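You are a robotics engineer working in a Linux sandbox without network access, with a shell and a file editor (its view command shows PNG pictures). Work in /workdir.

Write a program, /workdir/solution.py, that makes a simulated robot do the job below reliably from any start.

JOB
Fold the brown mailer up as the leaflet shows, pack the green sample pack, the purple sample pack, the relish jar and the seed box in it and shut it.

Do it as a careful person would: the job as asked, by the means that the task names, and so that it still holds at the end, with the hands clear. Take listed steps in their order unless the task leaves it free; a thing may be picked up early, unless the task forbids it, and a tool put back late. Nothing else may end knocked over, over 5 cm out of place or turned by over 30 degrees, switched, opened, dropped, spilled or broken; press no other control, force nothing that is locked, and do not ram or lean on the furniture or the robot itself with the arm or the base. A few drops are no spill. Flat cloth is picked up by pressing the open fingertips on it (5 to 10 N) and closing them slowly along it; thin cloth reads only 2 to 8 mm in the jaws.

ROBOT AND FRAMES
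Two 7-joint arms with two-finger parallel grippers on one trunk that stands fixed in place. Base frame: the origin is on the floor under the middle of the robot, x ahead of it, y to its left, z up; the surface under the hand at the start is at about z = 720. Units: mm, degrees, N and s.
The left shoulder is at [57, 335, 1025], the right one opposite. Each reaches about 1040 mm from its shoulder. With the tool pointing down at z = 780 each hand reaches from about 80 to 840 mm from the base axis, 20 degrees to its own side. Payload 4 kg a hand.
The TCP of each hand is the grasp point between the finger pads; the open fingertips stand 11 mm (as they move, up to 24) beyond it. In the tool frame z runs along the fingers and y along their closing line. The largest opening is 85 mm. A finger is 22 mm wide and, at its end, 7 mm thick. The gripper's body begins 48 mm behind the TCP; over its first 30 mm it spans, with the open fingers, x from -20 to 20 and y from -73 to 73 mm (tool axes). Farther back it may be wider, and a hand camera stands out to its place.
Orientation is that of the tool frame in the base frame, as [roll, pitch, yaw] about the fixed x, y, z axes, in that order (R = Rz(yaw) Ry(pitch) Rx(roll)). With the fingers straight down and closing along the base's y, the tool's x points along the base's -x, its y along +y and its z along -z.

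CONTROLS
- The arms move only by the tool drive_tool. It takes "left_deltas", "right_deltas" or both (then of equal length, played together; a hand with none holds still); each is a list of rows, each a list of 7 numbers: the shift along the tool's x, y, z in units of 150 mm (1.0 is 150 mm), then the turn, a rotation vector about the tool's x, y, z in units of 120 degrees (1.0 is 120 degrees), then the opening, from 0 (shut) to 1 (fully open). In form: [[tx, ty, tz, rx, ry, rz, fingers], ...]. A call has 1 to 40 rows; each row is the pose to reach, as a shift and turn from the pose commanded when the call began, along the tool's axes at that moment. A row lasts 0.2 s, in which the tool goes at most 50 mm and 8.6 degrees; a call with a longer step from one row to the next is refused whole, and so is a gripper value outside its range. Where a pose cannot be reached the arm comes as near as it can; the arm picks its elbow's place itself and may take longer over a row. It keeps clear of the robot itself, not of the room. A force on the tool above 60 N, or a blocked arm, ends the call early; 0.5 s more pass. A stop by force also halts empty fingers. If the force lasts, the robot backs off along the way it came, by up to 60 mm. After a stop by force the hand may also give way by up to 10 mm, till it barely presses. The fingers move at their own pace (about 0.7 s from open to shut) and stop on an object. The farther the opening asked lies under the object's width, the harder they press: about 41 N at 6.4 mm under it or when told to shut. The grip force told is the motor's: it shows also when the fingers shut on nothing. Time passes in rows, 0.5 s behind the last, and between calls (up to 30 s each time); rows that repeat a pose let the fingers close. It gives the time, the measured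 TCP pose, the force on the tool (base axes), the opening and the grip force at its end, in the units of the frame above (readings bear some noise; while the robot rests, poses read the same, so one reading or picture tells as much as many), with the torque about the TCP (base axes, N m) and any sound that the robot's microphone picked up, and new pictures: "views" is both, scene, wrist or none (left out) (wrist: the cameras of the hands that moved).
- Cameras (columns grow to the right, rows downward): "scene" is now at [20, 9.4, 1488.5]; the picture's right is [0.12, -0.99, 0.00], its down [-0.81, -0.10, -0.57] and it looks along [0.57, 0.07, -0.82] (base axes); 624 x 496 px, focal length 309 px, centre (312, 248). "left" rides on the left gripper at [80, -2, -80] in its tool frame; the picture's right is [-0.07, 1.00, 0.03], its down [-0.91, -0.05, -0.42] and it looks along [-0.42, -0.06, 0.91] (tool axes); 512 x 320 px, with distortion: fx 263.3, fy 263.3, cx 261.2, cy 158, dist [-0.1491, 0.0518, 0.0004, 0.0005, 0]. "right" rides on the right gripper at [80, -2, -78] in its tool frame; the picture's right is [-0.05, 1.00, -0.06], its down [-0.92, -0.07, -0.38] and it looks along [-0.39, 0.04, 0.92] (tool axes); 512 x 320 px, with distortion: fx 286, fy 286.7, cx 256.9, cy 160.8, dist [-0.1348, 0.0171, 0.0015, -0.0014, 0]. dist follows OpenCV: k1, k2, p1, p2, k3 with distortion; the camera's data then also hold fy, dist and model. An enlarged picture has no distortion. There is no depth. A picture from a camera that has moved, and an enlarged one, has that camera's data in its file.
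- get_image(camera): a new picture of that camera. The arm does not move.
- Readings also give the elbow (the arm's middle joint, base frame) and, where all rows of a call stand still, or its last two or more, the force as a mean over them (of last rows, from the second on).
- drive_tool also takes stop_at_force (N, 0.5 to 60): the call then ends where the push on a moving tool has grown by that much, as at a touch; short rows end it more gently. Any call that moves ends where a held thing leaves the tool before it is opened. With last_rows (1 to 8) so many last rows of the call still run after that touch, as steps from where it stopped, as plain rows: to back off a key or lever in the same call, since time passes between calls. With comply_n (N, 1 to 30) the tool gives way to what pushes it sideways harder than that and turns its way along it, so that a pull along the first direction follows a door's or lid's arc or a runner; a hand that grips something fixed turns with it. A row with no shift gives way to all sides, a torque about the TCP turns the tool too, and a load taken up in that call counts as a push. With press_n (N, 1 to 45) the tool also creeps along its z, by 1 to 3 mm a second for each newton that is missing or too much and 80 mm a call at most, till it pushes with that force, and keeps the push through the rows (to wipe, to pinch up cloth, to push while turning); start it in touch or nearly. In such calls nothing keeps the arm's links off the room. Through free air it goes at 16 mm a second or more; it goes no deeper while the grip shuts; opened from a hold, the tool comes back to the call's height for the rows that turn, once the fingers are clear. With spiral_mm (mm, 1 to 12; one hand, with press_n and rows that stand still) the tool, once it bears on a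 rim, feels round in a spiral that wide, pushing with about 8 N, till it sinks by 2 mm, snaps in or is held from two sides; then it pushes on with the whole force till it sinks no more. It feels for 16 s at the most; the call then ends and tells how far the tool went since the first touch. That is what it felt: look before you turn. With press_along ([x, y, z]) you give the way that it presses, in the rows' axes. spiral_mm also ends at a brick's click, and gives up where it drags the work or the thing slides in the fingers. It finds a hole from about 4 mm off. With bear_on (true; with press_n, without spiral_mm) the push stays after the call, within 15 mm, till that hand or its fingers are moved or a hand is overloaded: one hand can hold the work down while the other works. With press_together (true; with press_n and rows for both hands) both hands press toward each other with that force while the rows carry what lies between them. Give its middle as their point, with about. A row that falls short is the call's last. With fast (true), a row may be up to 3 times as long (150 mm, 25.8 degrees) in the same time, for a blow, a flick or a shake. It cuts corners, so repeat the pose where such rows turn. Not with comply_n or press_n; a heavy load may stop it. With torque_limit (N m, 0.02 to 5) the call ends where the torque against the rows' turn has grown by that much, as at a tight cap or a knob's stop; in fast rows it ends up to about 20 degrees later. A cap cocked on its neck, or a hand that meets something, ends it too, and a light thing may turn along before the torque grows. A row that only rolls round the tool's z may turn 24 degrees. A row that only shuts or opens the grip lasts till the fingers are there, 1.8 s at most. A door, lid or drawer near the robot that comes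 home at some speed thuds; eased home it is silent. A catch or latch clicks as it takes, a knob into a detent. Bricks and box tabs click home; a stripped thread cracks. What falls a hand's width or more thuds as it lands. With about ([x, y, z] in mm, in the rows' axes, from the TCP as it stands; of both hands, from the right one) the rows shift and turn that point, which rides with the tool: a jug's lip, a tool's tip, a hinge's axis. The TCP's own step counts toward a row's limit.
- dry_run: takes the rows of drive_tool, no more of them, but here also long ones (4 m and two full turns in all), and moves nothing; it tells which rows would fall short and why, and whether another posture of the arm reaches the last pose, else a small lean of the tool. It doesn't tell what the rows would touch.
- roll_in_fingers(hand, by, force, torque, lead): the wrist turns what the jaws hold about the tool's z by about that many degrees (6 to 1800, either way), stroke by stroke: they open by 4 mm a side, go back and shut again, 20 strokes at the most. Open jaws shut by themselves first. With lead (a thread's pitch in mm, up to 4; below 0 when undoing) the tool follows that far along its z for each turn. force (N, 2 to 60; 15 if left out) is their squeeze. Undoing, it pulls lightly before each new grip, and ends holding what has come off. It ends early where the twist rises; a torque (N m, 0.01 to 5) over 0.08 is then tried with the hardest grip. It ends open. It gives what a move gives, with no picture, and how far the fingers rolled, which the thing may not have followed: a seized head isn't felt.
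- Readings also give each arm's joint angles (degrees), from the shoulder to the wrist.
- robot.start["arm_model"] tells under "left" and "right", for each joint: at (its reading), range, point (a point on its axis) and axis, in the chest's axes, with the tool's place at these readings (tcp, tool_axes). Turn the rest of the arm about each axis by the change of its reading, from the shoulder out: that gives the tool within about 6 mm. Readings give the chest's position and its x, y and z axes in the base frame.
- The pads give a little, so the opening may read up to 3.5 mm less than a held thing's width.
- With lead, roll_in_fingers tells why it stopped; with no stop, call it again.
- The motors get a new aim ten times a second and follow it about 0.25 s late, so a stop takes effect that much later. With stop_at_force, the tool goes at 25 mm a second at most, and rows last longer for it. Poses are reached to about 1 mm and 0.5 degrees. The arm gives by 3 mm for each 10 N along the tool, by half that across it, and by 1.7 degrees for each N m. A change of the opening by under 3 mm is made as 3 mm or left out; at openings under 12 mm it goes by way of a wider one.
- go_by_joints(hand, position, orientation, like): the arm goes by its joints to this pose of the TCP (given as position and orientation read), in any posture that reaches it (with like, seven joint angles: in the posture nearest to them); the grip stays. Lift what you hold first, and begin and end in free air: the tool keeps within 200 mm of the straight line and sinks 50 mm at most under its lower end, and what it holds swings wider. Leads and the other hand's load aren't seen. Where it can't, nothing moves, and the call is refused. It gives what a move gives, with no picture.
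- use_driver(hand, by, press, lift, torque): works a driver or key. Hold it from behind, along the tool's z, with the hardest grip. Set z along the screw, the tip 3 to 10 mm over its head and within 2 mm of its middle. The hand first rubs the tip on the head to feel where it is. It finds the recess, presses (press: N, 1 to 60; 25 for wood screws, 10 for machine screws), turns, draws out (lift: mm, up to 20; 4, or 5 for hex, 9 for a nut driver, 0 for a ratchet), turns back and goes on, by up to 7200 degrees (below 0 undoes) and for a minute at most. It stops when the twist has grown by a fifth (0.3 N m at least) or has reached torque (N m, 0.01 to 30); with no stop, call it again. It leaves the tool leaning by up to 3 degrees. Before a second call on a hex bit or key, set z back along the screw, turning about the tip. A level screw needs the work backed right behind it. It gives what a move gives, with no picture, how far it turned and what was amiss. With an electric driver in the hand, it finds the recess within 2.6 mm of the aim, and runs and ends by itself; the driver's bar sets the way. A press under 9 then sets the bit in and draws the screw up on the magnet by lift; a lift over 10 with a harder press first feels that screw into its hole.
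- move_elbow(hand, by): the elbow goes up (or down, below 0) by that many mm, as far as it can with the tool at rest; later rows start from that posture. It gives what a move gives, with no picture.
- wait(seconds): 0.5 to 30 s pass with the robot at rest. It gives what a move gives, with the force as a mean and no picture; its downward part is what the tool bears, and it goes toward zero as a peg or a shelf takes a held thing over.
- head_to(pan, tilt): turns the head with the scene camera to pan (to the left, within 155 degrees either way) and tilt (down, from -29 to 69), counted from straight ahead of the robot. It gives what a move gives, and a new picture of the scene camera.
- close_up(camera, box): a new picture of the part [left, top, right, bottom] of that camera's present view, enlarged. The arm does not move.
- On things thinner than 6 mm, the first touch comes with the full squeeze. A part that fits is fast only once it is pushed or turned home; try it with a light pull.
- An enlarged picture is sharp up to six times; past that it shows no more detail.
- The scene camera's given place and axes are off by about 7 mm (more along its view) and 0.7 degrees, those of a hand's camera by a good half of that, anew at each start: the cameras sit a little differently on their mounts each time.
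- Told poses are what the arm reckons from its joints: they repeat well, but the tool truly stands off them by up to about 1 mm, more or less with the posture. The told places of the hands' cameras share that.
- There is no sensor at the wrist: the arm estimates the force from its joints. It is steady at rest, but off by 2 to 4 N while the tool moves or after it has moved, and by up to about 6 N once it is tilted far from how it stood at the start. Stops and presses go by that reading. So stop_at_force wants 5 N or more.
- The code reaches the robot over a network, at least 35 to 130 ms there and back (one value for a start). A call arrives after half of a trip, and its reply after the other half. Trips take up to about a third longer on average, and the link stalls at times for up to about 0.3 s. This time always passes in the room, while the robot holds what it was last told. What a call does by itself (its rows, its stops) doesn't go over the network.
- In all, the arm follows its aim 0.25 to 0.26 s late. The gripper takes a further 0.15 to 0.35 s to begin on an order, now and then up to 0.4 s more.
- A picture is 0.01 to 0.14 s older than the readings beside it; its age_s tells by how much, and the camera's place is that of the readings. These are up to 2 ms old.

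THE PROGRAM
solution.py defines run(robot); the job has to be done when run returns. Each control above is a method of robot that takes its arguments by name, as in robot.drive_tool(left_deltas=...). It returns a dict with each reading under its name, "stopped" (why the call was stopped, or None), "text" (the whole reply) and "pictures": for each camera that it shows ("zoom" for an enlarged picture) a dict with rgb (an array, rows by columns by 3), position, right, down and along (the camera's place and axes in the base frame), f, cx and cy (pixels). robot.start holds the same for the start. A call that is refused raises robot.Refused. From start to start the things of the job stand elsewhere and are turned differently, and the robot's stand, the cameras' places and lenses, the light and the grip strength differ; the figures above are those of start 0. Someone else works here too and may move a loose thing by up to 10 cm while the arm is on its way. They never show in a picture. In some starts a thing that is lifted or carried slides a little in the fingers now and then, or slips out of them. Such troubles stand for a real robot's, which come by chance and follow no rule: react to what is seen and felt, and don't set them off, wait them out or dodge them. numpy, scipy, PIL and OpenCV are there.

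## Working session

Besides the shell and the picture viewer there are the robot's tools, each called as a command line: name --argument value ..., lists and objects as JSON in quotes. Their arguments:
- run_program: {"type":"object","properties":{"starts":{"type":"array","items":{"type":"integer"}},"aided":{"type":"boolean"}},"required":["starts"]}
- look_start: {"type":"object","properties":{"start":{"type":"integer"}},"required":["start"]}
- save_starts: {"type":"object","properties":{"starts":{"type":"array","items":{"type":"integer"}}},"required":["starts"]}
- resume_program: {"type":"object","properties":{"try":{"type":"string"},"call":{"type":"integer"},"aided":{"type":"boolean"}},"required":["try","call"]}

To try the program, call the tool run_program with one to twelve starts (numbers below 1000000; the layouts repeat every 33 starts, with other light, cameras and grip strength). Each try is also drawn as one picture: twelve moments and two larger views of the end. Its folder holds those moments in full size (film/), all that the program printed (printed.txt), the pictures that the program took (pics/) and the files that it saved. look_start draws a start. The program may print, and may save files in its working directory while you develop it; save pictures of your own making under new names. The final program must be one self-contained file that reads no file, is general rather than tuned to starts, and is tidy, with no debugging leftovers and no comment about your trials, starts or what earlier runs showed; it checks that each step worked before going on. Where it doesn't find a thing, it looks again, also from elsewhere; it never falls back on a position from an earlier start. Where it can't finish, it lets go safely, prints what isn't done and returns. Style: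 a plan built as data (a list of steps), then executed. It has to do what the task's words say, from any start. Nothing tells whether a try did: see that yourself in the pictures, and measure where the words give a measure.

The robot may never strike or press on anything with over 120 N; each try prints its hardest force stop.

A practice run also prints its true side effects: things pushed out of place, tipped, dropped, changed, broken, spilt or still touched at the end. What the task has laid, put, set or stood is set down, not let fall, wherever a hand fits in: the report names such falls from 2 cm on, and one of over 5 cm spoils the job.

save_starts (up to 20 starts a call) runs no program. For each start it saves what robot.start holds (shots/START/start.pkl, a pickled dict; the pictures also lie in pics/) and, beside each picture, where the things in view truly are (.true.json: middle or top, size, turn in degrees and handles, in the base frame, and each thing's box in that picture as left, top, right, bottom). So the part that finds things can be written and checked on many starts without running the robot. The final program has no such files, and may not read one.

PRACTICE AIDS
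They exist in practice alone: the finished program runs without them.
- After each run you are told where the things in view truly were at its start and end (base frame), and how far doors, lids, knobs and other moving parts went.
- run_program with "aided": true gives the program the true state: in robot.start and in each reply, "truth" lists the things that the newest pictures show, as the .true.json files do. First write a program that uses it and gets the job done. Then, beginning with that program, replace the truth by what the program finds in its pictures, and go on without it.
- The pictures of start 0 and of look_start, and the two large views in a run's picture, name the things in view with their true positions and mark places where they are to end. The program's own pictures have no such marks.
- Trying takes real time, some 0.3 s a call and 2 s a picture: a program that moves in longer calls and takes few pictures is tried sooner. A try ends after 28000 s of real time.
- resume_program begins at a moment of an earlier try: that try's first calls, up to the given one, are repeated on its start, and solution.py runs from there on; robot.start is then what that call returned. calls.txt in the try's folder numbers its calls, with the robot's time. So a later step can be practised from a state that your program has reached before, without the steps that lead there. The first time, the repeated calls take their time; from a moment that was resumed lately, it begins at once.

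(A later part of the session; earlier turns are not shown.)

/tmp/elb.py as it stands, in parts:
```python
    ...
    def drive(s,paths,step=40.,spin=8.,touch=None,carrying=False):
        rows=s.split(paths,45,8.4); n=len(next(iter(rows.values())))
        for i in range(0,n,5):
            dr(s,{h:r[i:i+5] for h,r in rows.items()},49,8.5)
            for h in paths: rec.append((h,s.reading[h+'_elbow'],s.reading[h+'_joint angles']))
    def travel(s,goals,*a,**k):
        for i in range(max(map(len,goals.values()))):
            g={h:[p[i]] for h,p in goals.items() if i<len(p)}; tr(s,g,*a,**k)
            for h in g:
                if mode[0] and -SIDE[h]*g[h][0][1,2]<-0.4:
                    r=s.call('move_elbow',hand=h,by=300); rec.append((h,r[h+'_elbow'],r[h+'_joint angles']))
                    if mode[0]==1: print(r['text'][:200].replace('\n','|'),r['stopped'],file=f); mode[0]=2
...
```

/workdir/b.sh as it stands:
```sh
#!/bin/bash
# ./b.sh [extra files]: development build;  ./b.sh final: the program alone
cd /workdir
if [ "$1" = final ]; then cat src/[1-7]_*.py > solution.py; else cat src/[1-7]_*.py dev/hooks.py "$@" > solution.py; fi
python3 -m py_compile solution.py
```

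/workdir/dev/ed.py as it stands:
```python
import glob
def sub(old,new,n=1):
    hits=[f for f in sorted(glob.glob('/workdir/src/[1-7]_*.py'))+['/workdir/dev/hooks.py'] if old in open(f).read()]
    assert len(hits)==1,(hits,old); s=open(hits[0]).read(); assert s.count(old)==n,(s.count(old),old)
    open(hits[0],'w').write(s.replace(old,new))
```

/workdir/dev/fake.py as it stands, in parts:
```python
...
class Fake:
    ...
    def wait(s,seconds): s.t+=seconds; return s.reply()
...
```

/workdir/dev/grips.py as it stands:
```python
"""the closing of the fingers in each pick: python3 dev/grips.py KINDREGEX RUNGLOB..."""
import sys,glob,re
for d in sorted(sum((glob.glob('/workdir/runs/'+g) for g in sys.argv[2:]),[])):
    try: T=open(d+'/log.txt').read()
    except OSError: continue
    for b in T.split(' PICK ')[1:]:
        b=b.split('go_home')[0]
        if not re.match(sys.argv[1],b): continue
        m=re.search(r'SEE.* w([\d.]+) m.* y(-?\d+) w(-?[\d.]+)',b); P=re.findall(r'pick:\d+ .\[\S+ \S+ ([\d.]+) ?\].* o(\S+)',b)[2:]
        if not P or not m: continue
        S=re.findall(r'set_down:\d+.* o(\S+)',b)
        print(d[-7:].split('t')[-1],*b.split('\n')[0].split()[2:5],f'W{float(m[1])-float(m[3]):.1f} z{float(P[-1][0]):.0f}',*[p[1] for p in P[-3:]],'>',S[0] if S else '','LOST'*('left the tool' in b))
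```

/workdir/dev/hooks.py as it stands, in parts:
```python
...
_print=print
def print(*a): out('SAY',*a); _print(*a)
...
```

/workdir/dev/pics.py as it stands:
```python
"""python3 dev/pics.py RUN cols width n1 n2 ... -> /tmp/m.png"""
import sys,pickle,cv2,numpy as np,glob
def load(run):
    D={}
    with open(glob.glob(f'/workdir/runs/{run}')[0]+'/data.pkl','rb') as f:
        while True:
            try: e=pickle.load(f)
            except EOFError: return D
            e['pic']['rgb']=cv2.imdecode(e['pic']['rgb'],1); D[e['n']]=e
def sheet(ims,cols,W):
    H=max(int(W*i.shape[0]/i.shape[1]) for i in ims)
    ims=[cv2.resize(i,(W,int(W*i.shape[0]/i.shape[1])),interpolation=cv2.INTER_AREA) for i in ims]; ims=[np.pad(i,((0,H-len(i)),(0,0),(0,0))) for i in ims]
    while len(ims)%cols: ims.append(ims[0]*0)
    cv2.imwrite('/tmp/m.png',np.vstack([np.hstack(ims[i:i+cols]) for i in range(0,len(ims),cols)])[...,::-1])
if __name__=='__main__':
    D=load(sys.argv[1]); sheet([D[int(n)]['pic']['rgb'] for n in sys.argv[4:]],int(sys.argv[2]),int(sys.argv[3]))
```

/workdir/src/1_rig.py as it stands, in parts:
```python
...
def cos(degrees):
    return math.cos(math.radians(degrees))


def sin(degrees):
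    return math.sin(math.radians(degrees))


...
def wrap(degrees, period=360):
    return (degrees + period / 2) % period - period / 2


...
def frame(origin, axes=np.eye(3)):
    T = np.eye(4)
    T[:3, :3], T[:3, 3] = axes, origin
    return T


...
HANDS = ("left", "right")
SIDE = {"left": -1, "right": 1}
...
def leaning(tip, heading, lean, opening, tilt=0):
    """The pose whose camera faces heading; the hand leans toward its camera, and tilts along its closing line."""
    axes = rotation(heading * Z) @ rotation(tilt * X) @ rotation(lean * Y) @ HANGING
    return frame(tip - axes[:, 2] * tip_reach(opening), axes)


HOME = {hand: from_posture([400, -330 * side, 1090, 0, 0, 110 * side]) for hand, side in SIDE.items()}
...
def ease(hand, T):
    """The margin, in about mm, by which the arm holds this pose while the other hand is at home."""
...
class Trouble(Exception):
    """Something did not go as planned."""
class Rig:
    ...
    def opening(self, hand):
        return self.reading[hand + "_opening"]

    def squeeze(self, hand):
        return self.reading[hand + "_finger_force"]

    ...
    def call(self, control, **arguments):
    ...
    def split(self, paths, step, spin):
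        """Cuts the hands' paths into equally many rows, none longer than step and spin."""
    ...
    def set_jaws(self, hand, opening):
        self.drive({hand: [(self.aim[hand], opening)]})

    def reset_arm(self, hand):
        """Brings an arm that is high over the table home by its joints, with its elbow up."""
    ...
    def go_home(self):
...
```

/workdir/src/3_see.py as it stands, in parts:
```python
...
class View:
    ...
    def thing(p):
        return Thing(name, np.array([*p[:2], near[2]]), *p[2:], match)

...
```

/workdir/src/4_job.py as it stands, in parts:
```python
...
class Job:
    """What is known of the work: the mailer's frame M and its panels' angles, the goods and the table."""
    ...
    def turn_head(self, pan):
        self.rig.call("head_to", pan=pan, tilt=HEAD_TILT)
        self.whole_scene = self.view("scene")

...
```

```bash
cd /workdir && python3 dev/ev4.py '04[01]_*' 14 | tail -8; cat > dev/x_pack.py <<'EOF'

def run(robot):
    job=Job(robot); _J.append(job); rig=job.rig
    rig.drive({hand: [frame((*T[:2, 3], HOME[hand][2, 3]), T[:3, :3])] for hand, T in rig.aim.items()})
    for hand in HANDS: rig.reset_arm(hand)
    job.turn_head(0)
    def true(): return min([t for t in rig.reading['truth'] if t['name']=='sample pack'],key=lambda t:-t['centre'][1])
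    t=true(); W=t['size'][0]; job.M[2,3]=t['foot_top_z'][0]; hand='left'; _print(t['size'])
    head=-90+wrap(t['yaw']+90+90,180)
    def P(z,back=0): return leaning(np.array([*t['centre'][:2],job.table+z]),head,18,W)@frame(-back*Z)
    rig.travel({hand:[P(22,75)]},60)
    for z in (12,16,18,20,28,26,24,23,22,21,16):
        rig.drive({hand:[(P(z),W+8)]},step=8); s=f'z{z}:'
        for u in np.arange(-0.6,16,3.1):
            rig.set_jaws(hand,W-u); s+=f' {W-u:.1f}>{rig.opening(hand)}/{rig.squeeze(hand):.0f}'
            if rig.squeeze(hand)>4.5: break
        rig.drive({hand:[P(z+8)]},step=8); s+=f' up {rig.opening(hand)}/{rig.squeeze(hand):.0f}'
        rig.drive({hand:[P(z)]},step=8); rig.set_jaws(hand,W+8); _print(s)
        rig.call('get_image',camera='left'); t=true()
EOF
./b.sh dev/x_pack.py
```

```text
041_start3 57 [ 0.6  0.3 -0.1] tuck=118(88)
041_start3 58 [0.6 0.2 0.3] tuck=118(88)
041_start3 60 [0.7 0.2 0.3] tuck=118(88)
041_start68 49 [-0.5 -0.1  0.2] tuck=116(88)
041_start68 51 [-0.4 -0.2  0.2] tuck=116(88)
041_start68 52 [ 0.1 -0.3 -0. ] lid=77(91) tuck=112(88)
041_start68 54 [ 0.2 -0.1 -0. ] tuck=115(88)
[ 0.16  0.25 -0.05] [0.55 0.58 0.29] 250 fW:0.5 fE:1.2 tuck:24.4 bW:0.7 bE:4.7 oW:2.0 iW:23.9 lidWg:6.5 lid:13.0 Wt:39.5
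```

run_program --starts '[19]' --aided true

```text
start 19: the program ran to its end; ended at 99 s after 98 calls; force stops 0; side effects: purple pack broken; the hand isn't clear of purple pack; picture: runs/044_start19/film.png
truly, at the start (base frame, mm): brown mailer middle [643.0, -26.0, 718.0], turned 61.0 degrees; sample pack middle [597.0, -409.0, 734.0], turned -5.0 degrees; brown mailer inside top [640.0, -24.0, 720.0], turned 61.0 degrees; sample pack middle [619.0, 294.0, 734.0], turned 75.0 degrees; relish jar middle [900.0, 223.0, 733.0], turned 147.0 degrees; seed box middle [784.0, -176.0, 725.0], turned -68.0 degrees; brown mailer tuck flap middle [426.0, 96.0, 718.0], turned to -0.0 degrees (shut 90.0, open 0.0); brown mailer left inner wall middle [550.0, -193.0, 718.0], turned to 0.0 degrees (shut 90.0, open 0.0); brown mailer lid middle [496.0, 57.0, 718.0], turned to -0.0 degrees (shut 90.0, open 0.0); brown mailer right lid wing middle [548.0, 152.0, 718.0], turned to 0.0 degrees (shut 90.0, open 0.0); brown mailer left wall top middle [565.0, -165.0, 718.0], turned to 0.0 degrees (shut 90.0, open 0.0); brown mailer left outer wall middle [581.0, -137.0, 718.0], turned to -0.0 degrees (shut 90.0, open 0.0); brown mailer left back ear middle [511.0, -89.0, 718.0], turned to 0.0 degrees (shut 90.0, open 0.0); brown mailer left lid wing middle [442.0, -37.0, 718.0], turned to 0.0 degrees (shut 90.0, open 0.0); brown mailer back wall middle [569.0, 16.0, 718.0], turned to -0.0 degrees (shut 90.0, open 0.0); brown mailer right back ear middle [629.0, 120.0, 718.0], turned to 0.0 degrees (shut 90.0, open 0.0)
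truly, at the end (base frame, mm): brown mailer middle [643.0, -26.0, 718.0], turned 61.0 degrees; sample pack middle [597.0, -409.0, 734.0], turned -5.0 degrees; brown mailer inside top [640.0, -24.0, 720.0], turned 61.0 degrees; sample pack middle [623.0, 299.0, 734.0], turned 75.0 degrees; relish jar middle [900.0, 223.0, 733.0], turned 147.0 degrees; seed box middle [784.0, -176.0, 725.0], turned -68.0 degrees; brown mailer right lid wing middle [548.0, 152.0, 718.0], turned to 0.0 degrees (shut 90.0, open 0.0); brown mailer right back ear middle [629.0, 120.0, 718.0], turned to 0.0 degrees (shut 90.0, open 0.0); brown mailer right inner wall middle [737.0, 141.0, 718.0], turned to 0.0 degrees (shut 90.0, open 0.0); brown mailer right wall top middle [722.0, 114.0, 718.0], turned to 0.0 degrees (shut 90.0, open 0.0); short comb middle [739.0, 487.0, 775.0], turned 64.0 degrees; brown mailer right outer wall middle [706.0, 85.0, 718.0], turned to -0.0 degrees (shut 90.0, open 0.0); keeper bar middle [568.0, 534.0, 721.0], turned 3.0 degrees; comb rest middle [755.0, 520.0, 725.0], turned -116.0 degrees; brown mailer lid middle [496.0, 57.0, 718.0], turned to -0.0 degrees (shut 90.0, open 0.0); keeper bar middle [474.0, 524.0, 721.0], turned -18.0 degrees
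truly, parts that move: brown mailer tuck flap turns from 90 (shut) to 0 (open) degrees: -0 at the start, -0 to -0 on the way, -0 at the end; brown mailer left inner wall turns from 90 (shut) to 0 (open) degrees: 0 at the start, 0 to 0 on the way, 0 at the end; brown mailer lid turns from 90 (shut) to 0 (open) degrees: -0 at the start, -0 to -0 on the way, -0 at the end; brown mailer right lid wing turns from 90 (shut) to 0 (open) degrees: 0 at the start, 0 to 0 on the way, 0 at the end; brown mailer left wall top turns from 90 (shut) to 0 (open) degrees: 0 at the start, 0 to 0 on the way, 0 at the end; brown mailer left outer wall turns from 90 (shut) to 0 (open) degrees: -0 at the start, -0 to -0 on the way, -0 at the end; brown mailer left back ear turns from 90 (shut) to 0 (open) degrees: 0 at the start, 0 to 0 on the way, 0 at the end; brown mailer left lid wing turns from 90 (shut) to 0 (open) degrees: 0 at the start, 0 to 0 on the way, 0 at the end
[35.0, 70.0, 35.0]
z12: 35.6>35.3/0 32.5>33.7/6 up 33.7/6
z16: 35.6>36.0/0 32.5>33.7/5 up 33.7/5
z18: 35.6>35.3/0 32.5>33.7/5 up 33.7/4
z20: 35.6>35.3/0 32.5>33.7/4 29.4>32.0/12 up 32.0/12
z28: 35.6>35.6/0 32.5>32.3/0 29.4>30.7/10 up 29.0/0
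z26: 35.6>35.3/0 32.5>32.3/0 29.4>29.7/2 26.3>28.4/10 up 28.4/9
z24: 35.6>35.6/0 32.5>32.7/0 29.4>30.0/1 26.3>28.4/12 up 28.4/12
z23: 35.6>36.0/0 32.5>32.7/0 29.4>30.0/0 26.3>28.7/10 up 28.7/10
z22: 35.6>36.0/0 32.5>32.0/0 29.4>29.7/2 26.3>28.4/13 up 28.4/13
z21: 35.6>35.6/0 32.5>32.7/0 29.4>30.0/1 26.3>28.7/10 up 28.7/10
z16: 35.6>36.0/0 32.5>32.0/0 29.4>29.7/2 26.3>28.4/13 up 28.4/13
```

```bash
cd /workdir && cat > dev/x_pack.py <<'EOF'

def run(robot):
    job=Job(robot); _J.append(job); rig=job.rig
    rig.drive({hand: [frame((*T[:2, 3], HOME[hand][2, 3]), T[:3, :3])] for hand, T in rig.aim.items()})
    for hand in HANDS: rig.reset_arm(hand)
    for hand,tests in (('left',[(14,4),(22,4),(14,4),(23,4),(14,4),(24,4),(14,4),(26,4),(14,4),(28,4),(14,4)]),('right',[(14,4),(14,9),(14,4),(14,16),(14,4),(14,23),(14,4),(14,31),(14,4)])):
        job.turn_head(0)
        def true(): return min([t for t in rig.reading['truth'] if t['name']=='sample pack'],key=lambda t:SIDE[hand]*t['centre'][1])
        t=true(); W=t['size'][0]; job.M[2,3]=t['foot_top_z'][0]; _print(t['size'])
        def P(z,back=0,h=None): return leaning(np.array([*t['centre'][:2],job.table+z]),head if h is None else h,18,W)@frame(-back*Z)
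        head=max((t['yaw']+90,t['yaw']-90),key=lambda h:ease(hand,P(22,0,h)))
        rig.travel({hand:[P(22,75)]},60)
        for z,F in tests:
            rig.drive({hand:[(P(z),W+8)]},step=8); s=f'z{z}:'
            for u in np.arange(-0.6,26,3.1):
                rig.set_jaws(hand,W-u); s+=f' {rig.opening(hand)}/{rig.squeeze(hand):.0f}'
                if rig.squeeze(hand)>F: break
            rig.drive({hand:[P(z+8)]},step=8); s+=f' up {rig.opening(hand)}/{rig.squeeze(hand):.0f}'
            rig.wait(8); s+=f' {rig.opening(hand)}/{rig.squeeze(hand):.0f}'
            rig.drive({hand:[P(z)]},step=8); rig.set_jaws(hand,W+8); _print(s)
            rig.call('get_image',camera=hand); t=true()
        rig.drive({hand:[P(22,75)]}); rig.go_home()
EOF
./b.sh dev/x_pack.py
```

```text
(no output)
```

run_program --starts '[19]' --aided true

```text
start 19: the program ran to its end; ended at 366 s after 211 calls; force stops 0; side effects: green pack broken; purple pack broken; picture: runs/045_start19/film.png
truly, at the start (base frame, mm): brown mailer middle [643.0, -26.0, 718.0], turned 61.0 degrees; sample pack middle [597.0, -409.0, 734.0], turned -5.0 degrees; brown mailer inside top [640.0, -24.0, 720.0], turned 61.0 degrees; sample pack middle [619.0, 294.0, 734.0], turned 75.0 degrees; relish jar middle [900.0, 223.0, 733.0], turned 147.0 degrees; seed box middle [784.0, -176.0, 725.0], turned -68.0 degrees; brown mailer tuck flap middle [426.0, 96.0, 718.0], turned to -0.0 degrees (shut 90.0, open 0.0); brown mailer left inner wall middle [550.0, -193.0, 718.0], turned to 0.0 degrees (shut 90.0, open 0.0); brown mailer lid middle [496.0, 57.0, 718.0], turned to -0.0 degrees (shut 90.0, open 0.0); brown mailer right lid wing middle [548.0, 152.0, 718.0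], turned to 0.0 degrees (shut 90.0, open 0.0); brown mailer left wall top middle [565.0, -165.0, 718.0], turned to 0.0 degrees (shut 90.0, open 0.0); brown mailer left outer wall middle [581.0, -137.0, 718.0], turned to -0.0 degrees (shut 90.0, open 0.0); brown mailer left back ear middle [511.0, -89.0, 718.0], turned to 0.0 degrees (shut 90.0, open 0.0); brown mailer left lid wing middle [442.0, -37.0, 718.0], turned to 0.0 degrees (shut 90.0, open 0.0); brown mailer back wall middle [569.0, 16.0, 718.0], turned to -0.0 degrees (shut 90.0, open 0.0); brown mailer right back ear middle [629.0, 120.0, 718.0], turned to 0.0 degrees (shut 90.0, open 0.0)
truly, at the end (base frame, mm): brown mailer middle [643.0, -26.0, 718.0], turned 61.0 degrees; sample pack middle [599.0, -410.0, 734.0], turned -5.0 degrees; brown mailer inside top [640.0, -24.0, 720.0], turned 61.0 degrees; sample pack middle [617.0, 296.0, 734.0], turned 75.0 degrees; relish jar middle [900.0, 223.0, 733.0], turned 147.0 degrees; seed box middle [784.0, -176.0, 725.0], turned -68.0 degrees; brown mailer left inner wall middle [550.0, -193.0, 718.0], turned to 0.0 degrees (shut 90.0, open 0.0); keeper bar middle [474.0, 524.0, 721.0], turned -18.0 degrees; brown mailer right lid wing middle [548.0, 152.0, 718.0], turned to 0.0 degrees (shut 90.0, open 0.0); brown mailer left wall top middle [565.0, -165.0, 718.0], turned to 0.0 degrees (shut 90.0, open 0.0); brown mailer tuck flap middle [426.0, 96.0, 718.0], turned to -0.0 degrees (shut 90.0, open 0.0)
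truly, parts that move: brown mailer tuck flap turns from 90 (shut) to 0 (open) degrees: -0 at the start, -0 to -0 on the way, -0 at the end; brown mailer left inner wall turns from 90 (shut) to 0 (open) degrees: 0 at the start, 0 to 0 on the way, 0 at the end; brown mailer lid turns from 90 (shut) to 0 (open) degrees: -0 at the start, -0 to -0 on the way, -0 at the end; brown mailer right lid wing turns from 90 (shut) to 0 (open) degrees: 0 at the start, 0 to 0 on the way, 0 at the end; brown mailer left wall top turns from 90 (shut) to 0 (open) degrees: 0 at the start, 0 to 0 on the way, 0 at the end; brown mailer left outer wall turns from 90 (shut) to 0 (open) degrees: -0 at the start, -0 to -0 on the way, -0 at the end; brown mailer left back ear turns from 90 (shut) to 0 (open) degrees: 0 at the start, 0 to 0 on the way, 0 at the end; brown mailer left lid wing turns from 90 (shut) to 0 (open) degrees: 0 at the start, 0 to 0 on the way, 0 at the end
[35.0, 70.0, 35.0]
z14: 35.3/0 33.7/6 up 33.7/6 33.7/6
z22: 36.0/0 33.3/7 up 33.3/6 33.3/6
z14: 36.0/0 33.3/7 up 33.3/7 33.3/7
z23: 36.0/0 33.3/6 up 33.3/6 33.3/6
z14: 36.0/0 33.3/6 up 33.3/6 33.3/6
z24: 36.0/0 33.3/6 up 33.3/6 33.3/6
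z14: 36.0/0 33.3/6 up 33.3/6 33.3/6
z26: 36.0/0 29.0/22 up 32.3/0 32.3/0
z14: 35.6/0 32.3/0 30.7/3 25.1/32 up 26.7/1 26.7/1
z28: 35.6/0 32.7/0 29.7/0 26.7/0 24.4/6 up 24.4/6 24.4/6
z14: 36.0/0 32.7/0 30.0/0 26.4/1 25.7/10 up 25.7/9 25.7/8
[35.0, 70.0, 35.0]
z14: 36.0/0 33.7/4 up 33.7/4 33.7/4
z14: 35.3/0 33.7/4 32.0/13 up 32.0/13 32.0/13
z14: 35.6/0 33.3/3 32.0/13 up 32.0/13 32.0/14
z14: 35.3/0 33.3/3 32.0/14 29.7/14 26.4/18 up 26.4/18 26.4/17
z14: 35.6/0 32.7/0 29.7/0 27.1/10 up 27.7/3 27.7/2
z14: 36.0/0 32.7/0 30.0/0 26.4/2 25.7/12 25.1/24 up 25.1/24 25.1/23
z14: 36.0/0 32.0/0 29.0/0 26.7/2 25.7/12 up 25.7/12 25.7/12
z14: 35.6/0 32.7/0 29.7/0 27.1/1 25.7/10 25.1/24 23.1/32 up 23.1/33 23.1/33
z14: 36.0/0 32.0/0 29.0/0 26.1/0 24.4/4 up 24.4/4 24.4/4
```

```bash
cd /workdir && awk '/^STEP 18 /,/^STEP 19 /' runs/043_start9/log.txt | grep -E "pick:13|set_down|SEE gree r|let_go:1494" | sed -E 's/ +/ /g; s/ \[[0-9]+\]//; s/stopped in (row [0-9]+).*left the.*/LOST \1/' | cut -c1-120 | head -26; awk '/^STEP 3 /,/^STEP 4 /' runs/043_start1/log.txt | grep -E "pick:13|set_down|SEE|let_go:1494" | sed -E 's/ +/ /g; s/ \[[0-9]+\]//; s/stopped in (row [0-9]+).*left the.*/LOST \1/' | cut -c1-120
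```

```text
 SEE gree r [ 843.1 -174.6] y90 w34.5 m0.78 err[2.1 1.4] y-0 w0.5
 #284 pick:1303 r[165.7 320.8 63.1] F[0 -2 2] o52.4/0 
 #285 pick:1304 r[165.3 332.8 24.3] F[0 -1 1] o52.4/0 
 #286 pick:1307 r[165.8 333.3 21.9] F[0 -1 1] o35.1/0 sam[841,-175,730]y90t0
 #287 pick:1307 r[165.8 333.4 21.7] F[0 -1 2] o32.3/7 
 #288 set_down:1346 r[165.4 333.5 44.8] F[0 -1 3] o32.3/0 sam[840,-174,730]y91t0 LOST row 2
 #289 let_go:1494 l[-338.4 -110. 354.3] F[0 -2 0] o32.1/0 
 #292 let_go:1494 r[165.5 333.5 45.5] F[0 -1 3] o38.4/0 
 SEE gree r [ 842.5 -173.7] y90 w34.4 m0.78 err[2.5 0.3] y-1 w0.4
 #303 pick:1303 r[165.6 320.4 62.4] F[-1 -2 4] o52.4/0 
 #304 pick:1304 r[164.7 332.5 24.3] F[1 1 1] o52.4/0 
 #305 pick:1307 r[165.5 333.4 21.9] F[0 -1 1] o35.1/0 
 #306 pick:1307 r[165.5 333.5 21.8] F[0 -1 1] o32.3/7 sam[840,-175,730]y90t0
 #307 set_down:1346 r[202. 333.7 66.2] F[-2 0 2] o34.4/0 sam[840,-171,730]y89t0 LOST row 5
 #308 let_go:1494 l[-337.9 -110.2 354.5] F[-1 -1 0] o37.9/0 
 #311 let_go:1494 r[201.9 333.7 66.2] F[-2 0 2] o37.2/0 
 SEE gree r [ 841.3 -171. ] y89 w33.4 m0.75 err[ 1.3 -0. ] y-0 w-0.6
 #322 pick:1303 r[161.3 319. 62.2] F[-1 -1 2] o51.2/0 
 #323 pick:1304 r[162.1 331.3 23.4] F[-1 0 1] o51.2/0 
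 #324 pick:1307 r[162.3 332. 22. ] F[0 0 1] o34.4/0 
 #325 pick:1307 r[161.5 332.2 21.9] F[-1 0 2] o29.5/18 
 #326 set_down:1346 r[162.1 332.1 46.2] F[1 -1 2] o36.4/1 LOST row 2
 #327 let_go:1494 l[-338.3 -110.1 355.5] F[1 -1 0] o44.0/0 
 #330 let_go:1494 r[162.1 332.1 46.1] F[2 -1 3] o36.8/0 
 SEE gree r [ 840.8 -170.1] y89 w32.9 m0.74 err[0.8 0.9] y-0 w-1.1
 #341 pick:1303 r[161.6 318.6 62.7] F[-3 -1 2] o51.2/0 
 SEE purp s [ 471. -256.8] y12 w34.5 m0.83 err[-1. 1.2] y-0 w0.5
 SEE purp r [ 470.9 -256.7] y12 w35.7 m0.80 err[-1.1 1.3] y-0 w1.7
 #26 pick:1303 r[-276.3 62.9 64.3] F[-1 1 1] o53.1/0 
 #27 pick:1304 r[-275.9 62.8 24.4] F[0 2 1] o53.1/0 
 #28 pick:1307 r[-276.1 62.8 22.1] F[0 2 1] o36.5/0 
 #29 pick:1307 r[-276.1 62.6 21.9] F[0 2 1] o33.6/0 sam[471,-258,729]y12t0
 #30 pick:1307 r[-276.1 62.7 21.8] F[0 2 1] o32.3/8 
 #31 set_down:1346 r[-251.7 -148.5 33.9] F[-1 2 3] o29.1/0 sam[680,-311,729]y-6t0 LOST row 14
 #32 let_go:1494 l[244.6 341.6 366.6] F[0 -1 1] o85.1/0 
 #35 let_go:1494 r[-251.9 -148.5 34. ] F[0 2 4] o35.5/0 sam[681,-311,730]y-6t5
 SEE purp s [ 364.4 -388.1] y75 w36.6 m0.10 err[-315.6 -78.1] y82 w2.6
 SEE purp s [ 680.6 -309.1] y172 w35.6 m0.82 err[0.6 0.9] y-1 w1.6
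```

```bash
cd /workdir
cat > /tmp/e.py <<'EOF'
import sys; sys.path.insert(0,'/workdir/dev')
from ed import sub
sub('''    for under in np.arange(-0.6, 5 + span / 5, 3.1):
        rig.set_jaws(hand, span - under)
        if rig.squeeze(hand) > 4.5:
            job.load = grasp, thing
            return thing
    raise Trouble(f"the fingers found no {thing.name}")
''','''    if not close_gently(rig, hand, span):
        raise Trouble(f"the fingers found no {thing.name}")
    job.load = grasp, thing
    return thing
''')
sub('''def pick(job, thing, grasp):
    """Looks at the thing from close by, and closes the fingers on it no harder than it takes to hold it."""
''','''def close_gently(rig, hand, span):
    """Closes the fingers on a thing of about this width no harder than it takes to hold it. Tells whether they do."""
    opening = 1.03 * span
    while opening > 0.8 * span - 5:
        rig.set_jaws(hand, opening)
        force = rig.squeeze(hand)
        if force > 0.6 * GENTLE_GRIP:
            return True
        if force < 0.7:
            opening -= LEAST_JAW_MOVE
        else:
            rig.set_jaws(hand, opening + LEAST_JAW_MOVE)
            opening -= (GENTLE_GRIP - force) / GRIP_PER_MM
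    return False


def pick(job, thing, grasp):
    """Looks at the thing from close by and takes it. Returns it as it lay."""
''')
sub('''OUT_OF_THE_WAY = 82
''','''OUT_OF_THE_WAY = 82
GENTLE_GRIP, GRIP_PER_MM, LEAST_JAW_MOVE = 6.5, 2.7, 3.1
''')
EOF
python3 /tmp/e.py; cat > dev/x_pack.py <<'EOF'

def run(robot):
    job=Job(robot); _J.append(job); rig=job.rig; R=np.random.default_rng(1)
    rig.drive({hand: [frame((*T[:2, 3], HOME[hand][2, 3]), T[:3, :3])] for hand, T in rig.aim.items()})
    for hand in HANDS: rig.reset_arm(hand)
    for hand,name in (('left','sample pack'),('right','sample pack'),('right','seed box')):
        job.turn_head(0)
        def true(): return min([t for t in rig.reading['truth'] if t['name']==name],key=lambda t:SIDE[hand]*t['centre'][1])
        t=true(); W=min(t['size'][:2]); job.M[2,3]=t['foot_top_z'][0]; s=str(t['size'])
        e=np.zeros(4)
        def P(z,back=0,h=None): return leaning(np.array([*(t['centre'][:2]+e[:2]),job.table+z]),(head if h is None else h)+e[2],18,W)@frame(-back*Z)
        head=max((t['yaw']+90,t['yaw']-90),key=lambda h:ease(hand,P(22,0,h)))
        rig.travel({hand:[P(22,75)]},60)
        if name=='seed box':
            rig.drive({hand:[(P(9),W+12)]},step=8)
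            for u in np.arange(-0.6,14,3.1):
                rig.set_jaws(hand,W-u); s+=f' {rig.opening(hand)}/{rig.squeeze(hand):.0f}'
            rig.set_jaws(hand,W+12)
        for k in range(24*(name!='seed box')):
            e=R.uniform(-1,1,4)*(3.5,3.5,5,2); z=13
            rig.drive({hand:[(P(z),W+16)]},step=8)
            ok=close_gently(rig,hand,W+e[3]+0.5); s+=f' {rig.opening(hand)}/{rig.squeeze(hand):.0f}'
            try: rig.drive({hand:[P(z+25)]},step=12,carrying=True)
            except Trouble: s+='LOST'
            if rig.squeeze(hand)<3: s+='!'
            rig.drive({hand:[P(z)]},step=8); rig.set_jaws(hand,W+16)
            rig.call('get_image',camera=hand); t=true()
        _print(s); rig.drive({hand:[P(22,75)]}); rig.go_home()
EOF
./b.sh dev/x_pack.py
```

```text
(no output)
```

run_program --starts '[19,5]' --aided true

```text
start 19: the program ran to its end; ended at 573 s after 520 calls; force stops 0; side effects: green pack broken; purple pack broken; picture: runs/046_start19/film.png
truly, at the start (base frame, mm): brown mailer middle [643.0, -26.0, 718.0], turned 61.0 degrees; sample pack middle [597.0, -409.0, 734.0], turned -5.0 degrees; brown mailer inside top [640.0, -24.0, 720.0], turned 61.0 degrees; sample pack middle [619.0, 294.0, 734.0], turned 75.0 degrees; relish jar middle [900.0, 223.0, 733.0], turned 147.0 degrees; seed box middle [784.0, -176.0, 725.0], turned -68.0 degrees; brown mailer tuck flap middle [426.0, 96.0, 718.0], turned to -0.0 degrees (shut 90.0, open 0.0); brown mailer left inner wall middle [550.0, -193.0, 718.0], turned to 0.0 degrees (shut 90.0, open 0.0); brown mailer lid middle [496.0, 57.0, 718.0], turned to -0.0 degrees (shut 90.0, open 0.0); brown mailer right lid wing middle [548.0, 152.0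, 718.0], turned to 0.0 degrees (shut 90.0, open 0.0); brown mailer left wall top middle [565.0, -165.0, 718.0], turned to 0.0 degrees (shut 90.0, open 0.0); brown mailer left outer wall middle [581.0, -137.0, 718.0], turned to -0.0 degrees (shut 90.0, open 0.0); brown mailer left back ear middle [511.0, -89.0, 718.0], turned to 0.0 degrees (shut 90.0, open 0.0); brown mailer left lid wing middle [442.0, -37.0, 718.0], turned to 0.0 degrees (shut 90.0, open 0.0); brown mailer back wall middle [569.0, 16.0, 718.0], turned to -0.0 degrees (shut 90.0, open 0.0); brown mailer right back ear middle [629.0, 120.0, 718.0], turned to 0.0 degrees (shut 90.0, open 0.0)
truly, at the end (base frame, mm): brown mailer middle [643.0, -26.0, 718.0], turned 61.0 degrees; sample pack middle [595.0, -413.0, 734.0], turned -2.0 degrees; brown mailer inside top [640.0, -24.0, 720.0], turned 61.0 degrees; sample pack middle [619.0, 307.0, 734.0], turned 73.0 degrees; relish jar middle [900.0, 223.0, 733.0], turned 147.0 degrees; seed box middle [784.0, -176.0, 725.0], turned -68.0 degrees; keeper bar middle [474.0, 524.0, 721.0], turned -18.0 degrees; brown mailer left inner wall middle [550.0, -193.0, 718.0], turned to 0.0 degrees (shut 90.0, open 0.0); brown mailer right lid wing middle [548.0, 152.0, 718.0], turned to 0.0 degrees (shut 90.0, open 0.0); brown mailer left wall top middle [565.0, -165.0, 718.0], turned to 0.0 degrees (shut 90.0, open 0.0); brown mailer tuck flap middle [426.0, 96.0, 718.0], turned to -0.0 degrees (shut 90.0, open 0.0)
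truly, parts that move: brown mailer tuck flap turns from 90 (shut) to 0 (open) degrees: -0 at the start, -0 to -0 on the way, -0 at the end; brown mailer left inner wall turns from 90 (shut) to 0 (open) degrees: 0 at the start, 0 to 0 on the way, 0 at the end; brown mailer lid turns from 90 (shut) to 0 (open) degrees: -0 at the start, -0 to -0 on the way, -0 at the end; brown mailer right lid wing turns from 90 (shut) to 0 (open) degrees: 0 at the start, 0 to 0 on the way, 0 at the end; brown mailer left wall top turns from 90 (shut) to 0 (open) degrees: 0 at the start, 0 to 0 on the way, 0 at the end; brown mailer left outer wall turns from 90 (shut) to 0 (open) degrees: -0 at the start, -0 to -0 on the way, -0 at the end; brown mailer left back ear turns from 90 (shut) to 0 (open) degrees: 0 at the start, 0 to 0 on the way, 0 at the end; brown mailer left lid wing turns from 90 (shut) to 0 (open) degrees: 0 at the start, 0 to 0 on the way, 0 at the end
[35.0, 70.0, 35.0] 28.7/24LOST! 30.0/4 29.7/6 29.0/9LOST! 26.7/6 25.7/35LOST! 25.1/11 25.7/5 29.7/0! 25.1/9 25.7/5 26.1/0LOST! 29.0/0! 25.1/7 24.1/35LOST! 28.1/0! 28.4/0! 23.1/32LOST! 24.1/8 25.7/0! 23.8/14 26.7/0! 26.7/0! 27.1/0!
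[35.0, 70.0, 35.0] 33.3/6 33.7/4! 28.7/22LOST! 27.1/31LOST! 27.1/8 27.7/4 27.7/4 26.7/15 27.1/7 27.1/7 27.1/9 27.1/8 26.7/10 27.1/8 26.7/10 27.1/6 27.7/4 26.7/13LOST! 25.7/10 25.7/8 26.1/4 29.0/0! 25.1/14LOST! 26.1/4
[38.0, 59.0, 17.0] 38.9/0 37.6/6 37.3/24 37.0/39 37.0/38

start 5: the program ran to its end; ended at 493 s after 449 calls; force stops 0; side effects: green pack broken; picture: runs/046_start5/film.png
truly, at the start (base frame, mm): brown mailer middle [664.0, 113.0, 716.0], turned 115.0 degrees; sample pack middle [411.0, -166.0, 731.0], turned 42.0 degrees; brown mailer inside top [661.0, 112.0, 717.0], turned 115.0 degrees; sample pack middle [476.0, 320.0, 731.0], turned 131.0 degrees; relish jar middle [661.0, 426.0, 733.0], turned 81.0 degrees; seed box middle [544.0, -177.0, 723.0], turned -3.0 degrees; brown mailer left lid wing middle [557.0, -58.0, 716.0], turned to 0.0 degrees (shut 90.0, open 0.0); brown mailer left back ear middle [640.0, -31.0, 716.0], turned to 0.0 degrees (shut 90.0, open 0.0); brown mailer tuck flap middle [439.0, 6.0, 716.0], turned to -0.0 degrees (shut 90.0, open 0.0); brown mailer lid middle [511.0, 41.0, 716.0], turned to -0.0 degrees (shut 90.0, open 0.0); brown mailer back wall middle [587.0, 77.0, 716.0], turned to -0.0 degrees (shut 90.0, open 0.0); brown mailer left wall top middle [733.0, -31.0, 716.0], turned to 0.0 degrees (shut 90.0, open 0.0); brown mailer left outer wall middle [719.0, -2.0, 716.0], turned to -0.0 degrees (shut 90.0, open 0.0); brown mailer left inner wall middle [747.0, -60.0, 716.0], turned to 0.0 degrees (shut 90.0, open 0.0); brown mailer right back ear middle [537.0, 185.0, 716.0], turned to 0.0 degrees (shut 90.0, open 0.0); brown mailer right inner wall middle [582.0, 286.0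, 716.0], turned to 0.0 degrees (shut 90.0, open 0.0)
truly, at the end (base frame, mm): brown mailer middle [664.0, 113.0, 716.0], turned 115.0 degrees; sample pack middle [409.0, -162.0, 731.0], turned 45.0 degrees; brown mailer inside top [661.0, 112.0, 717.0], turned 115.0 degrees; sample pack middle [478.0, 324.0, 731.0], turned 132.0 degrees; relish jar middle [661.0, 426.0, 733.0], turned 81.0 degrees; seed box middle [544.0, -177.0, 723.0], turned -3.0 degrees; spray bottle middle [307.0, 499.0, 849.0], turned -2.0 degrees; brown mailer right inner wall middle [582.0, 286.0, 716.0], turned to 0.0 degrees (shut 90.0, open 0.0); brown mailer right back ear middle [537.0, 185.0, 716.0], turned to 0.0 degrees (shut 90.0, open 0.0); brown mailer right lid wing middle [464.0, 138.0, 716.0], turned to 0.0 degrees (shut 90.0, open 0.0); brown mailer right wall top middle [596.0, 258.0, 716.0], turned to 0.0 degrees (shut 90.0, open 0.0); brown mailer right outer wall middle [610.0, 229.0, 716.0], turned to -0.0 degrees (shut 90.0, open 0.0)
truly, parts that move: brown mailer left lid wing turns from 90 (shut) to 0 (open) degrees: 0 at the start, 0 to 0 on the way, 0 at the end; brown mailer left back ear turns from 90 (shut) to 0 (open) degrees: 0 at the start, 0 to 0 on the way, 0 at the end; brown mailer tuck flap turns from 90 (shut) to 0 (open) degrees: -0 at the start, -0 to -0 on the way, -0 at the end; brown mailer lid turns from 90 (shut) to 0 (open) degrees: -0 at the start, -0 to -0 on the way, -0 at the end; brown mailer back wall turns from 90 (shut) to 0 (open) degrees: -0 at the start, -0 to -0 on the way, -0 at the end; brown mailer left wall top turns from 90 (shut) to 0 (open) degrees: 0 at the start, 0 to 0 on the way, 0 at the end; brown mailer left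 outer wall turns from 90 (shut) to 0 (open) degrees: -0 at the start, -0 to -0 on the way, -0 at the end; brown mailer left inner wall turns from 90 (shut) to 0 (open) degrees: 0 at the start, 0 to 0 on the way, 0 at the end
[36.0, 73.0, 33.0] 36.0/6 37.2/6 36.0/7 36.0/6 35.7/8 35.7/6 35.1/12 35.1/6 35.7/5 35.1/6 35.1/7 34.8/8 35.1/6 36.0/7 36.9/9 33.9/7 34.8/5 34.5/7 34.5/4 34.5/12 33.6/6 32.1/26LOST! 33.3/6 33.9/6
[36.0, 73.0, 33.0] 35.1/6 36.9/7 35.1/6 36.0/7LOST! 32.7/27LOST 32.7/8 32.7/7 33.9/5 32.7/4 33.6/6 32.7/6 32.1/26LOST! 31.2/8 30.3/26LOST! 32.1/8 31.5/5 31.5/12 31.2/7 32.1/5 31.5/4 32.4/5 31.5/7 32.4/4 30.9/7
[38.0, 58.0, 17.0] 38.4/0 37.2/5 36.9/19 36.9/32 36.9/32
```

```bash
cd /workdir && python3 - <<'EOF'
import numpy as np,re
np.set_printoptions(precision=1,suppress=True)
for run,yaws in (('046_start19',(75,-5)),('046_start5',(131,42))):
    R=np.random.default_rng(1); L=open(f'runs/{run}/printed.txt').read().split('\n')
    for l,yaw in zip(L,yaws):
        res=l.split('] ')[1].split(); o=[]
        for k,r in enumerate(res):
            e=R.uniform(-1,1,4)*(3.5,3.5,5,2); c,s=np.cos(np.radians(yaw)),np.sin(np.radians(yaw))
            if (run[-1]=='5' and ('LOST' in r or k<5)) or k<3: o.append(f"{k}:w{e[0]*c+e[1]*s:.0f},l{-e[0]*s+e[1]*c:.0f},y{e[2]:.0f}={r}")
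        print(run,*o)
EOF
sed -n 3,12p runs/046_start19/log.txt | cut -c1-110; grep -n -B4 -A2 -E "o[0-9.]+/2[0-9]" runs/046_start5/log.txt | sed -E 's/ +/ /g; s/.*#([0-9]+) \[[0-9]+\] (...)[^ ]* .\[[^]]*\]/\1 \2/; s/stopped.*/LOST/' | head -31 | tr '\n' ';' | sed 's/--/\n/g'
```

```text
046_start19 0:w3,l1,y-4=28.7/24LOST! 1:w-1,l1,y3=30.0/4 2:w-3,l-1,y3=29.7/6
046_start19 0:w-3,l1,y-1=33.3/6 1:w1,l-0,y4=33.7/4! 2:w2,l-1,y0=28.7/22LOST!
046_start5 0:w2,l-2,y-4=36.0/6 1:w0,l1,y3=37.2/6 2:w-3,l2,y3=36.0/7 3:w2,l-0,y-2=36.0/6 4:w1,l2,y-3=35.7/8 21:w-4,l0,y3=32.1/26LOST!
046_start5 0:w-1,l3,y-1=35.1/6 1:w0,l-1,y4=36.9/7 2:w1,l-2,y0=35.1/6 3:w1,l-4,y-2=36.0/7LOST! 4:w-0,l3,y2=32.7/27LOST 11:w-2,l2,y-3=32.1/26LOST! 13:w-2,l-2,y5=30.3/26LOST!
  #5 [10] turn_head:690 pic1 
  #6 [13] run:1638 l[42.4 288.1 98. ] F[0 0 1] o60.4/0 
  #7 [16] run:1646 l[19.8 296.4 15.1] F[0 0 0] o51.2/0 
  #8 [17] close_gently:1300 l[19.2 296.5 13.4] F[0 0 0] o38.3/0 sam[620,296,734]y74t0
  #9 [18] close_gently:1300 l[19.1 296.6 13.1] F[0 1 0] o35.3/0 sam[620,297,734]y73t0
  #10 [20] close_gently:1300 l[19.1 296.9 13.5] F[0 0 2] o28.7/24 sam[620,297,734]y72t0
  #11 [21] run:1648 l[18.7 297.8 29.9] F[-1 0 0] o31.7/0  stopped in row 3 (left hand): the held thing left th
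  #12 [22] run:1651 l[18.8 296.8 12.4] F[0 1 1] o32.0/0 sam[620,297,734]y71t0
  #13 [23] run:1651 l[19.9 297.5 14.8] F[0 1 1] o50.8/0 
  #14 [23] run:1652 
183 run F[2 1 0] o52.5/0 ;182- #184 [201] run:1652 ;185 run F[1 1 0] o52.5/0 ;186 clo F[1 1 0] o36.3/0 sam[476,328,731]y134t0;187 clo F[1 2 3] o32.1/26 sam[476,327,731]y134t0;188 run F[1 1 -1] o34.5/2 LOST;189 run F[1 1 2] o33.6/1 sam[477,327,731]y134t0;
;246 run F[0 0 2] o51.9/0 ;243- #247 [270] run:1652 ;248 run F[0 -1 0] o51.9/0 ;249 clo F[0 -1 0] o36.3/0 sam[411,-165,731]y40t0;250 clo F[0 -1 1] o32.7/27 sam[411,-165,731]y41t0;251 run F[0 0 0] o33.9/3 sam[411,-165,739]y41t0 LOST;252 run F[0 0 4] o33.9/3 ;
;302 run F[0 0 3] o52.5/0 sam[412,-162,731]y43t0;299- #303 [327] run:1652 ;304 run F[1 0 0] o52.5/0 ;305 clo F[1 0 0] o36.3/0 sam[411,-163,731]y42t0;306 clo F[1 0 0] o32.1/26 sam[410,-164,731]y42t0;307 run F[-1 0 0] o31.5/0 sam[410,-164,731]y41t0 LOST;308 run F[0 -1 6] o32.7/3 sam[410,-163,731]y39t0;
;318- #322 [348] run:1652 ;323 run F[1 0 1] o52.5/0 ;324 clo F[1 0 1] o37.5/0 ;325 clo F[1 0 1] o34.5/0 sam[410,-163,731]y41t0;326 clo F[1 0 2] o30.3/26 sam[410,-163,731]y45t0;327 run F[0 -1 -1] o40.5/0 LOST;328 run F[1 0 6] o31.2/6 sam[409,-162,731]y46t0;
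```

```bash
cd /workdir && python3 - <<'EOF'
import glob,re,collections
C=collections.Counter()
for f in sorted(glob.glob('runs/0[34]*/log.txt')):
    T=open(f).read(); x='x_pack' if int(f[5:8])>43 else ''
    blocks=[T] if x else [b.split('go_home')[0] for b in T.split(' PICK ')[1:] if b[:4] in('gree','purp')]
    for b in blocks:
        P=[(m[1],float(m[2]),int(m[3])) for m in re.finditer(r'\] (\w+):\d+ .* o([\d.]+)/(\d+)',b)]
        for a,c in zip(P,P[1:]):
            if c[0] in('pick','close_gently','run') and c[2]>=3 and c[1]<a[1]-0.3 and a[2]<6 and not(x and c[1]>36.8 and c[2]>15):
                C['direct' if a[1]-c[1]>9 else 'step from 0' if a[2]==0 else 'step from touch',c[2]>16]+=1
print(sorted(C.items()))
EOF
python3 dev/grips.py 'reli' '043_*' | cut -d' ' -f5,7- | tr '\n' ';'; echo;  python3 dev/grips.py 'seed' '043_*' | cut -d' ' -f5,7- | tr '\n' ';'; sed -n 8,11p runs/046_start19/calls.txt | cut -c1-200
```

```text
[(('direct', False), 31), (('step from 0', False), 141), (('step from 0', True), 15), (('step from touch', False), 53), (('step from touch', True), 2)]
W48.0 64.4/0 47.9/2 47.5/20 > 47.2/18 ;W48.0 40.3/0 37.3/0 34.3/0 >  ;W48.0 64.4/0 47.9/1 47.9/20 > 47.9/20 ;W46.0 62.4/0 45.6/0 45.6/20 > 45.6/19 ;W46.0 62.0/0 45.2/0 45.2/20 > 45.2/20 ;W50.0 66.0/0 49.2/0 49.2/16 > 49.2/16 ;W50.0 67.2/0 50.6/0 50.6/5 > 50.6/5 ;W50.0 50.6/0 49.9/4 49.9/21 > 49.9/21 ;W49.0 66.5/0 49.2/0 48.4/18 > 48.4/18 ;W49.0 66.0/0 49.2/0 48.4/18 > 48.4/18 ;W45.0 62.4/0 45.3/0 44.4/18 > 44.4/18 ;W50.0 66.5/0 49.6/3 49.6/17 > 49.6/17 ;W50.0 65.3/0 49.1/2 49.1/18 > 49.1/18 ;W44.0 43.2/0 43.2/4 43.2/21 > 43.2/21 ;W44.0 60.8/0 43.2/1 43.2/20 > 43.2/20 ;W45.0 63.1/0 46.1/0 45.2/18 > 45.2/18 ;W45.0 64.8/0 46.8/0 45.2/22 > 45.2/22 ;
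W40.0 57.9/0 40.0/0 39.7/8 > 39.7/9 ;W38.0 56.8/0 38.9/0 37.6/10 > 37.6/10 ;W38.0 76.6/0 58.7/1 58.1/13 > 58.1/13 ;W43.0 85.0/0 67.1/1 66.3/8 > 66.3/8 ;W43.0 85.0/0 67.1/0 66.7/5 > 66.7/5 ;W43.0 83.1/0 67.1/0 66.3/5 > 66.3/6 ;W40.0 79.2/0 62.0/2 61.7/10 > 61.7/10 ;W40.0 79.2/0 62.4/0 61.7/7 > 61.7/8 ;W37.0 76.5/0 59.2/0 57.0/8 > 57.3/3 ;W37.0 58.9/0 57.3/4 56.3/11 > 56.3/12 ;W40.0 80.0/0 61.9/0 61.2/5 > 61.2/6 ;W40.0 79.2/0 61.6/1 60.8/11 > 60.8/10 ;W38.0 32.1/0 29.1/0 26.1/0 >  ;W38.0 55.2/0 38.4/0 37.2/8 > 37.2/9 ;W38.0 75.3/0 57.9/2 57.6/16 > 57.6/16 ;W37.0 76.3/0 58.5/0 57.1/6 > 57.1/6 ;W37.0 75.1/0 58.5/0 57.1/6 > 57.1/6 ;W37.0 76.0/0 58.0/0 57.1/7 > 57.1/7 ;W37.0 74.2/0 57.9/1 57.6/6 > 57.6/7 ;W37.0 75.2/0 57.9/1 57.6/8 > 57.6/7 ;W39.0 78.4/0 60.3/0 59.6/5 > 59.6/5 ;W39.0 78.0/0 60.1/0 59.6/6 > 59.6/6 ;8 17.2 s drive_tool
9 18.4 s drive_tool
10 19.7 s drive_tool
11 20.6 s drive_tool
```

```bash
cd /workdir && cat > /tmp/e.py <<'EOF'
import sys,re; sys.path.insert(0,'/workdir/dev')
from ed import sub
s=open('/workdir/src/6_goods.py').read()
old=s[s.index('def close_gently'):s.index('def pick(')]
sub(old,'''def close_gently(rig, hand, span, force):
    """Closes the fingers on a thing of about this width till they hold it with about this force, if they find it.

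    Fingers that close further from a bare touch can crush a light carton, so they open again before each attempt.
    """
    opening = 1.02 * span - 2
    while opening > 0.85 * span - 5:
        rig.set_jaws(hand, opening)
        if rig.squeeze(hand) > 0.6 * force:
            return True
        opening -= (force - rig.squeeze(hand)) / force * JAW_STEP
        rig.set_jaws(hand, opening + 10)
    return False


''')
sub('GENTLE_GRIP, GRIP_PER_MM, LEAST_JAW_MOVE = 6.5, 2.7, 3.1','JAW_STEP = 2.4')
EOF
python3 /tmp/e.py; sed -i "s/W+e\[3\]+0.5)/W+e[3]+0.5,6.5)/; s/,('right','seed box')//; s/range(24\*/range(32*/" dev/x_pack.py; ./b.sh dev/x_pack.py
```

```text
(no output)
```

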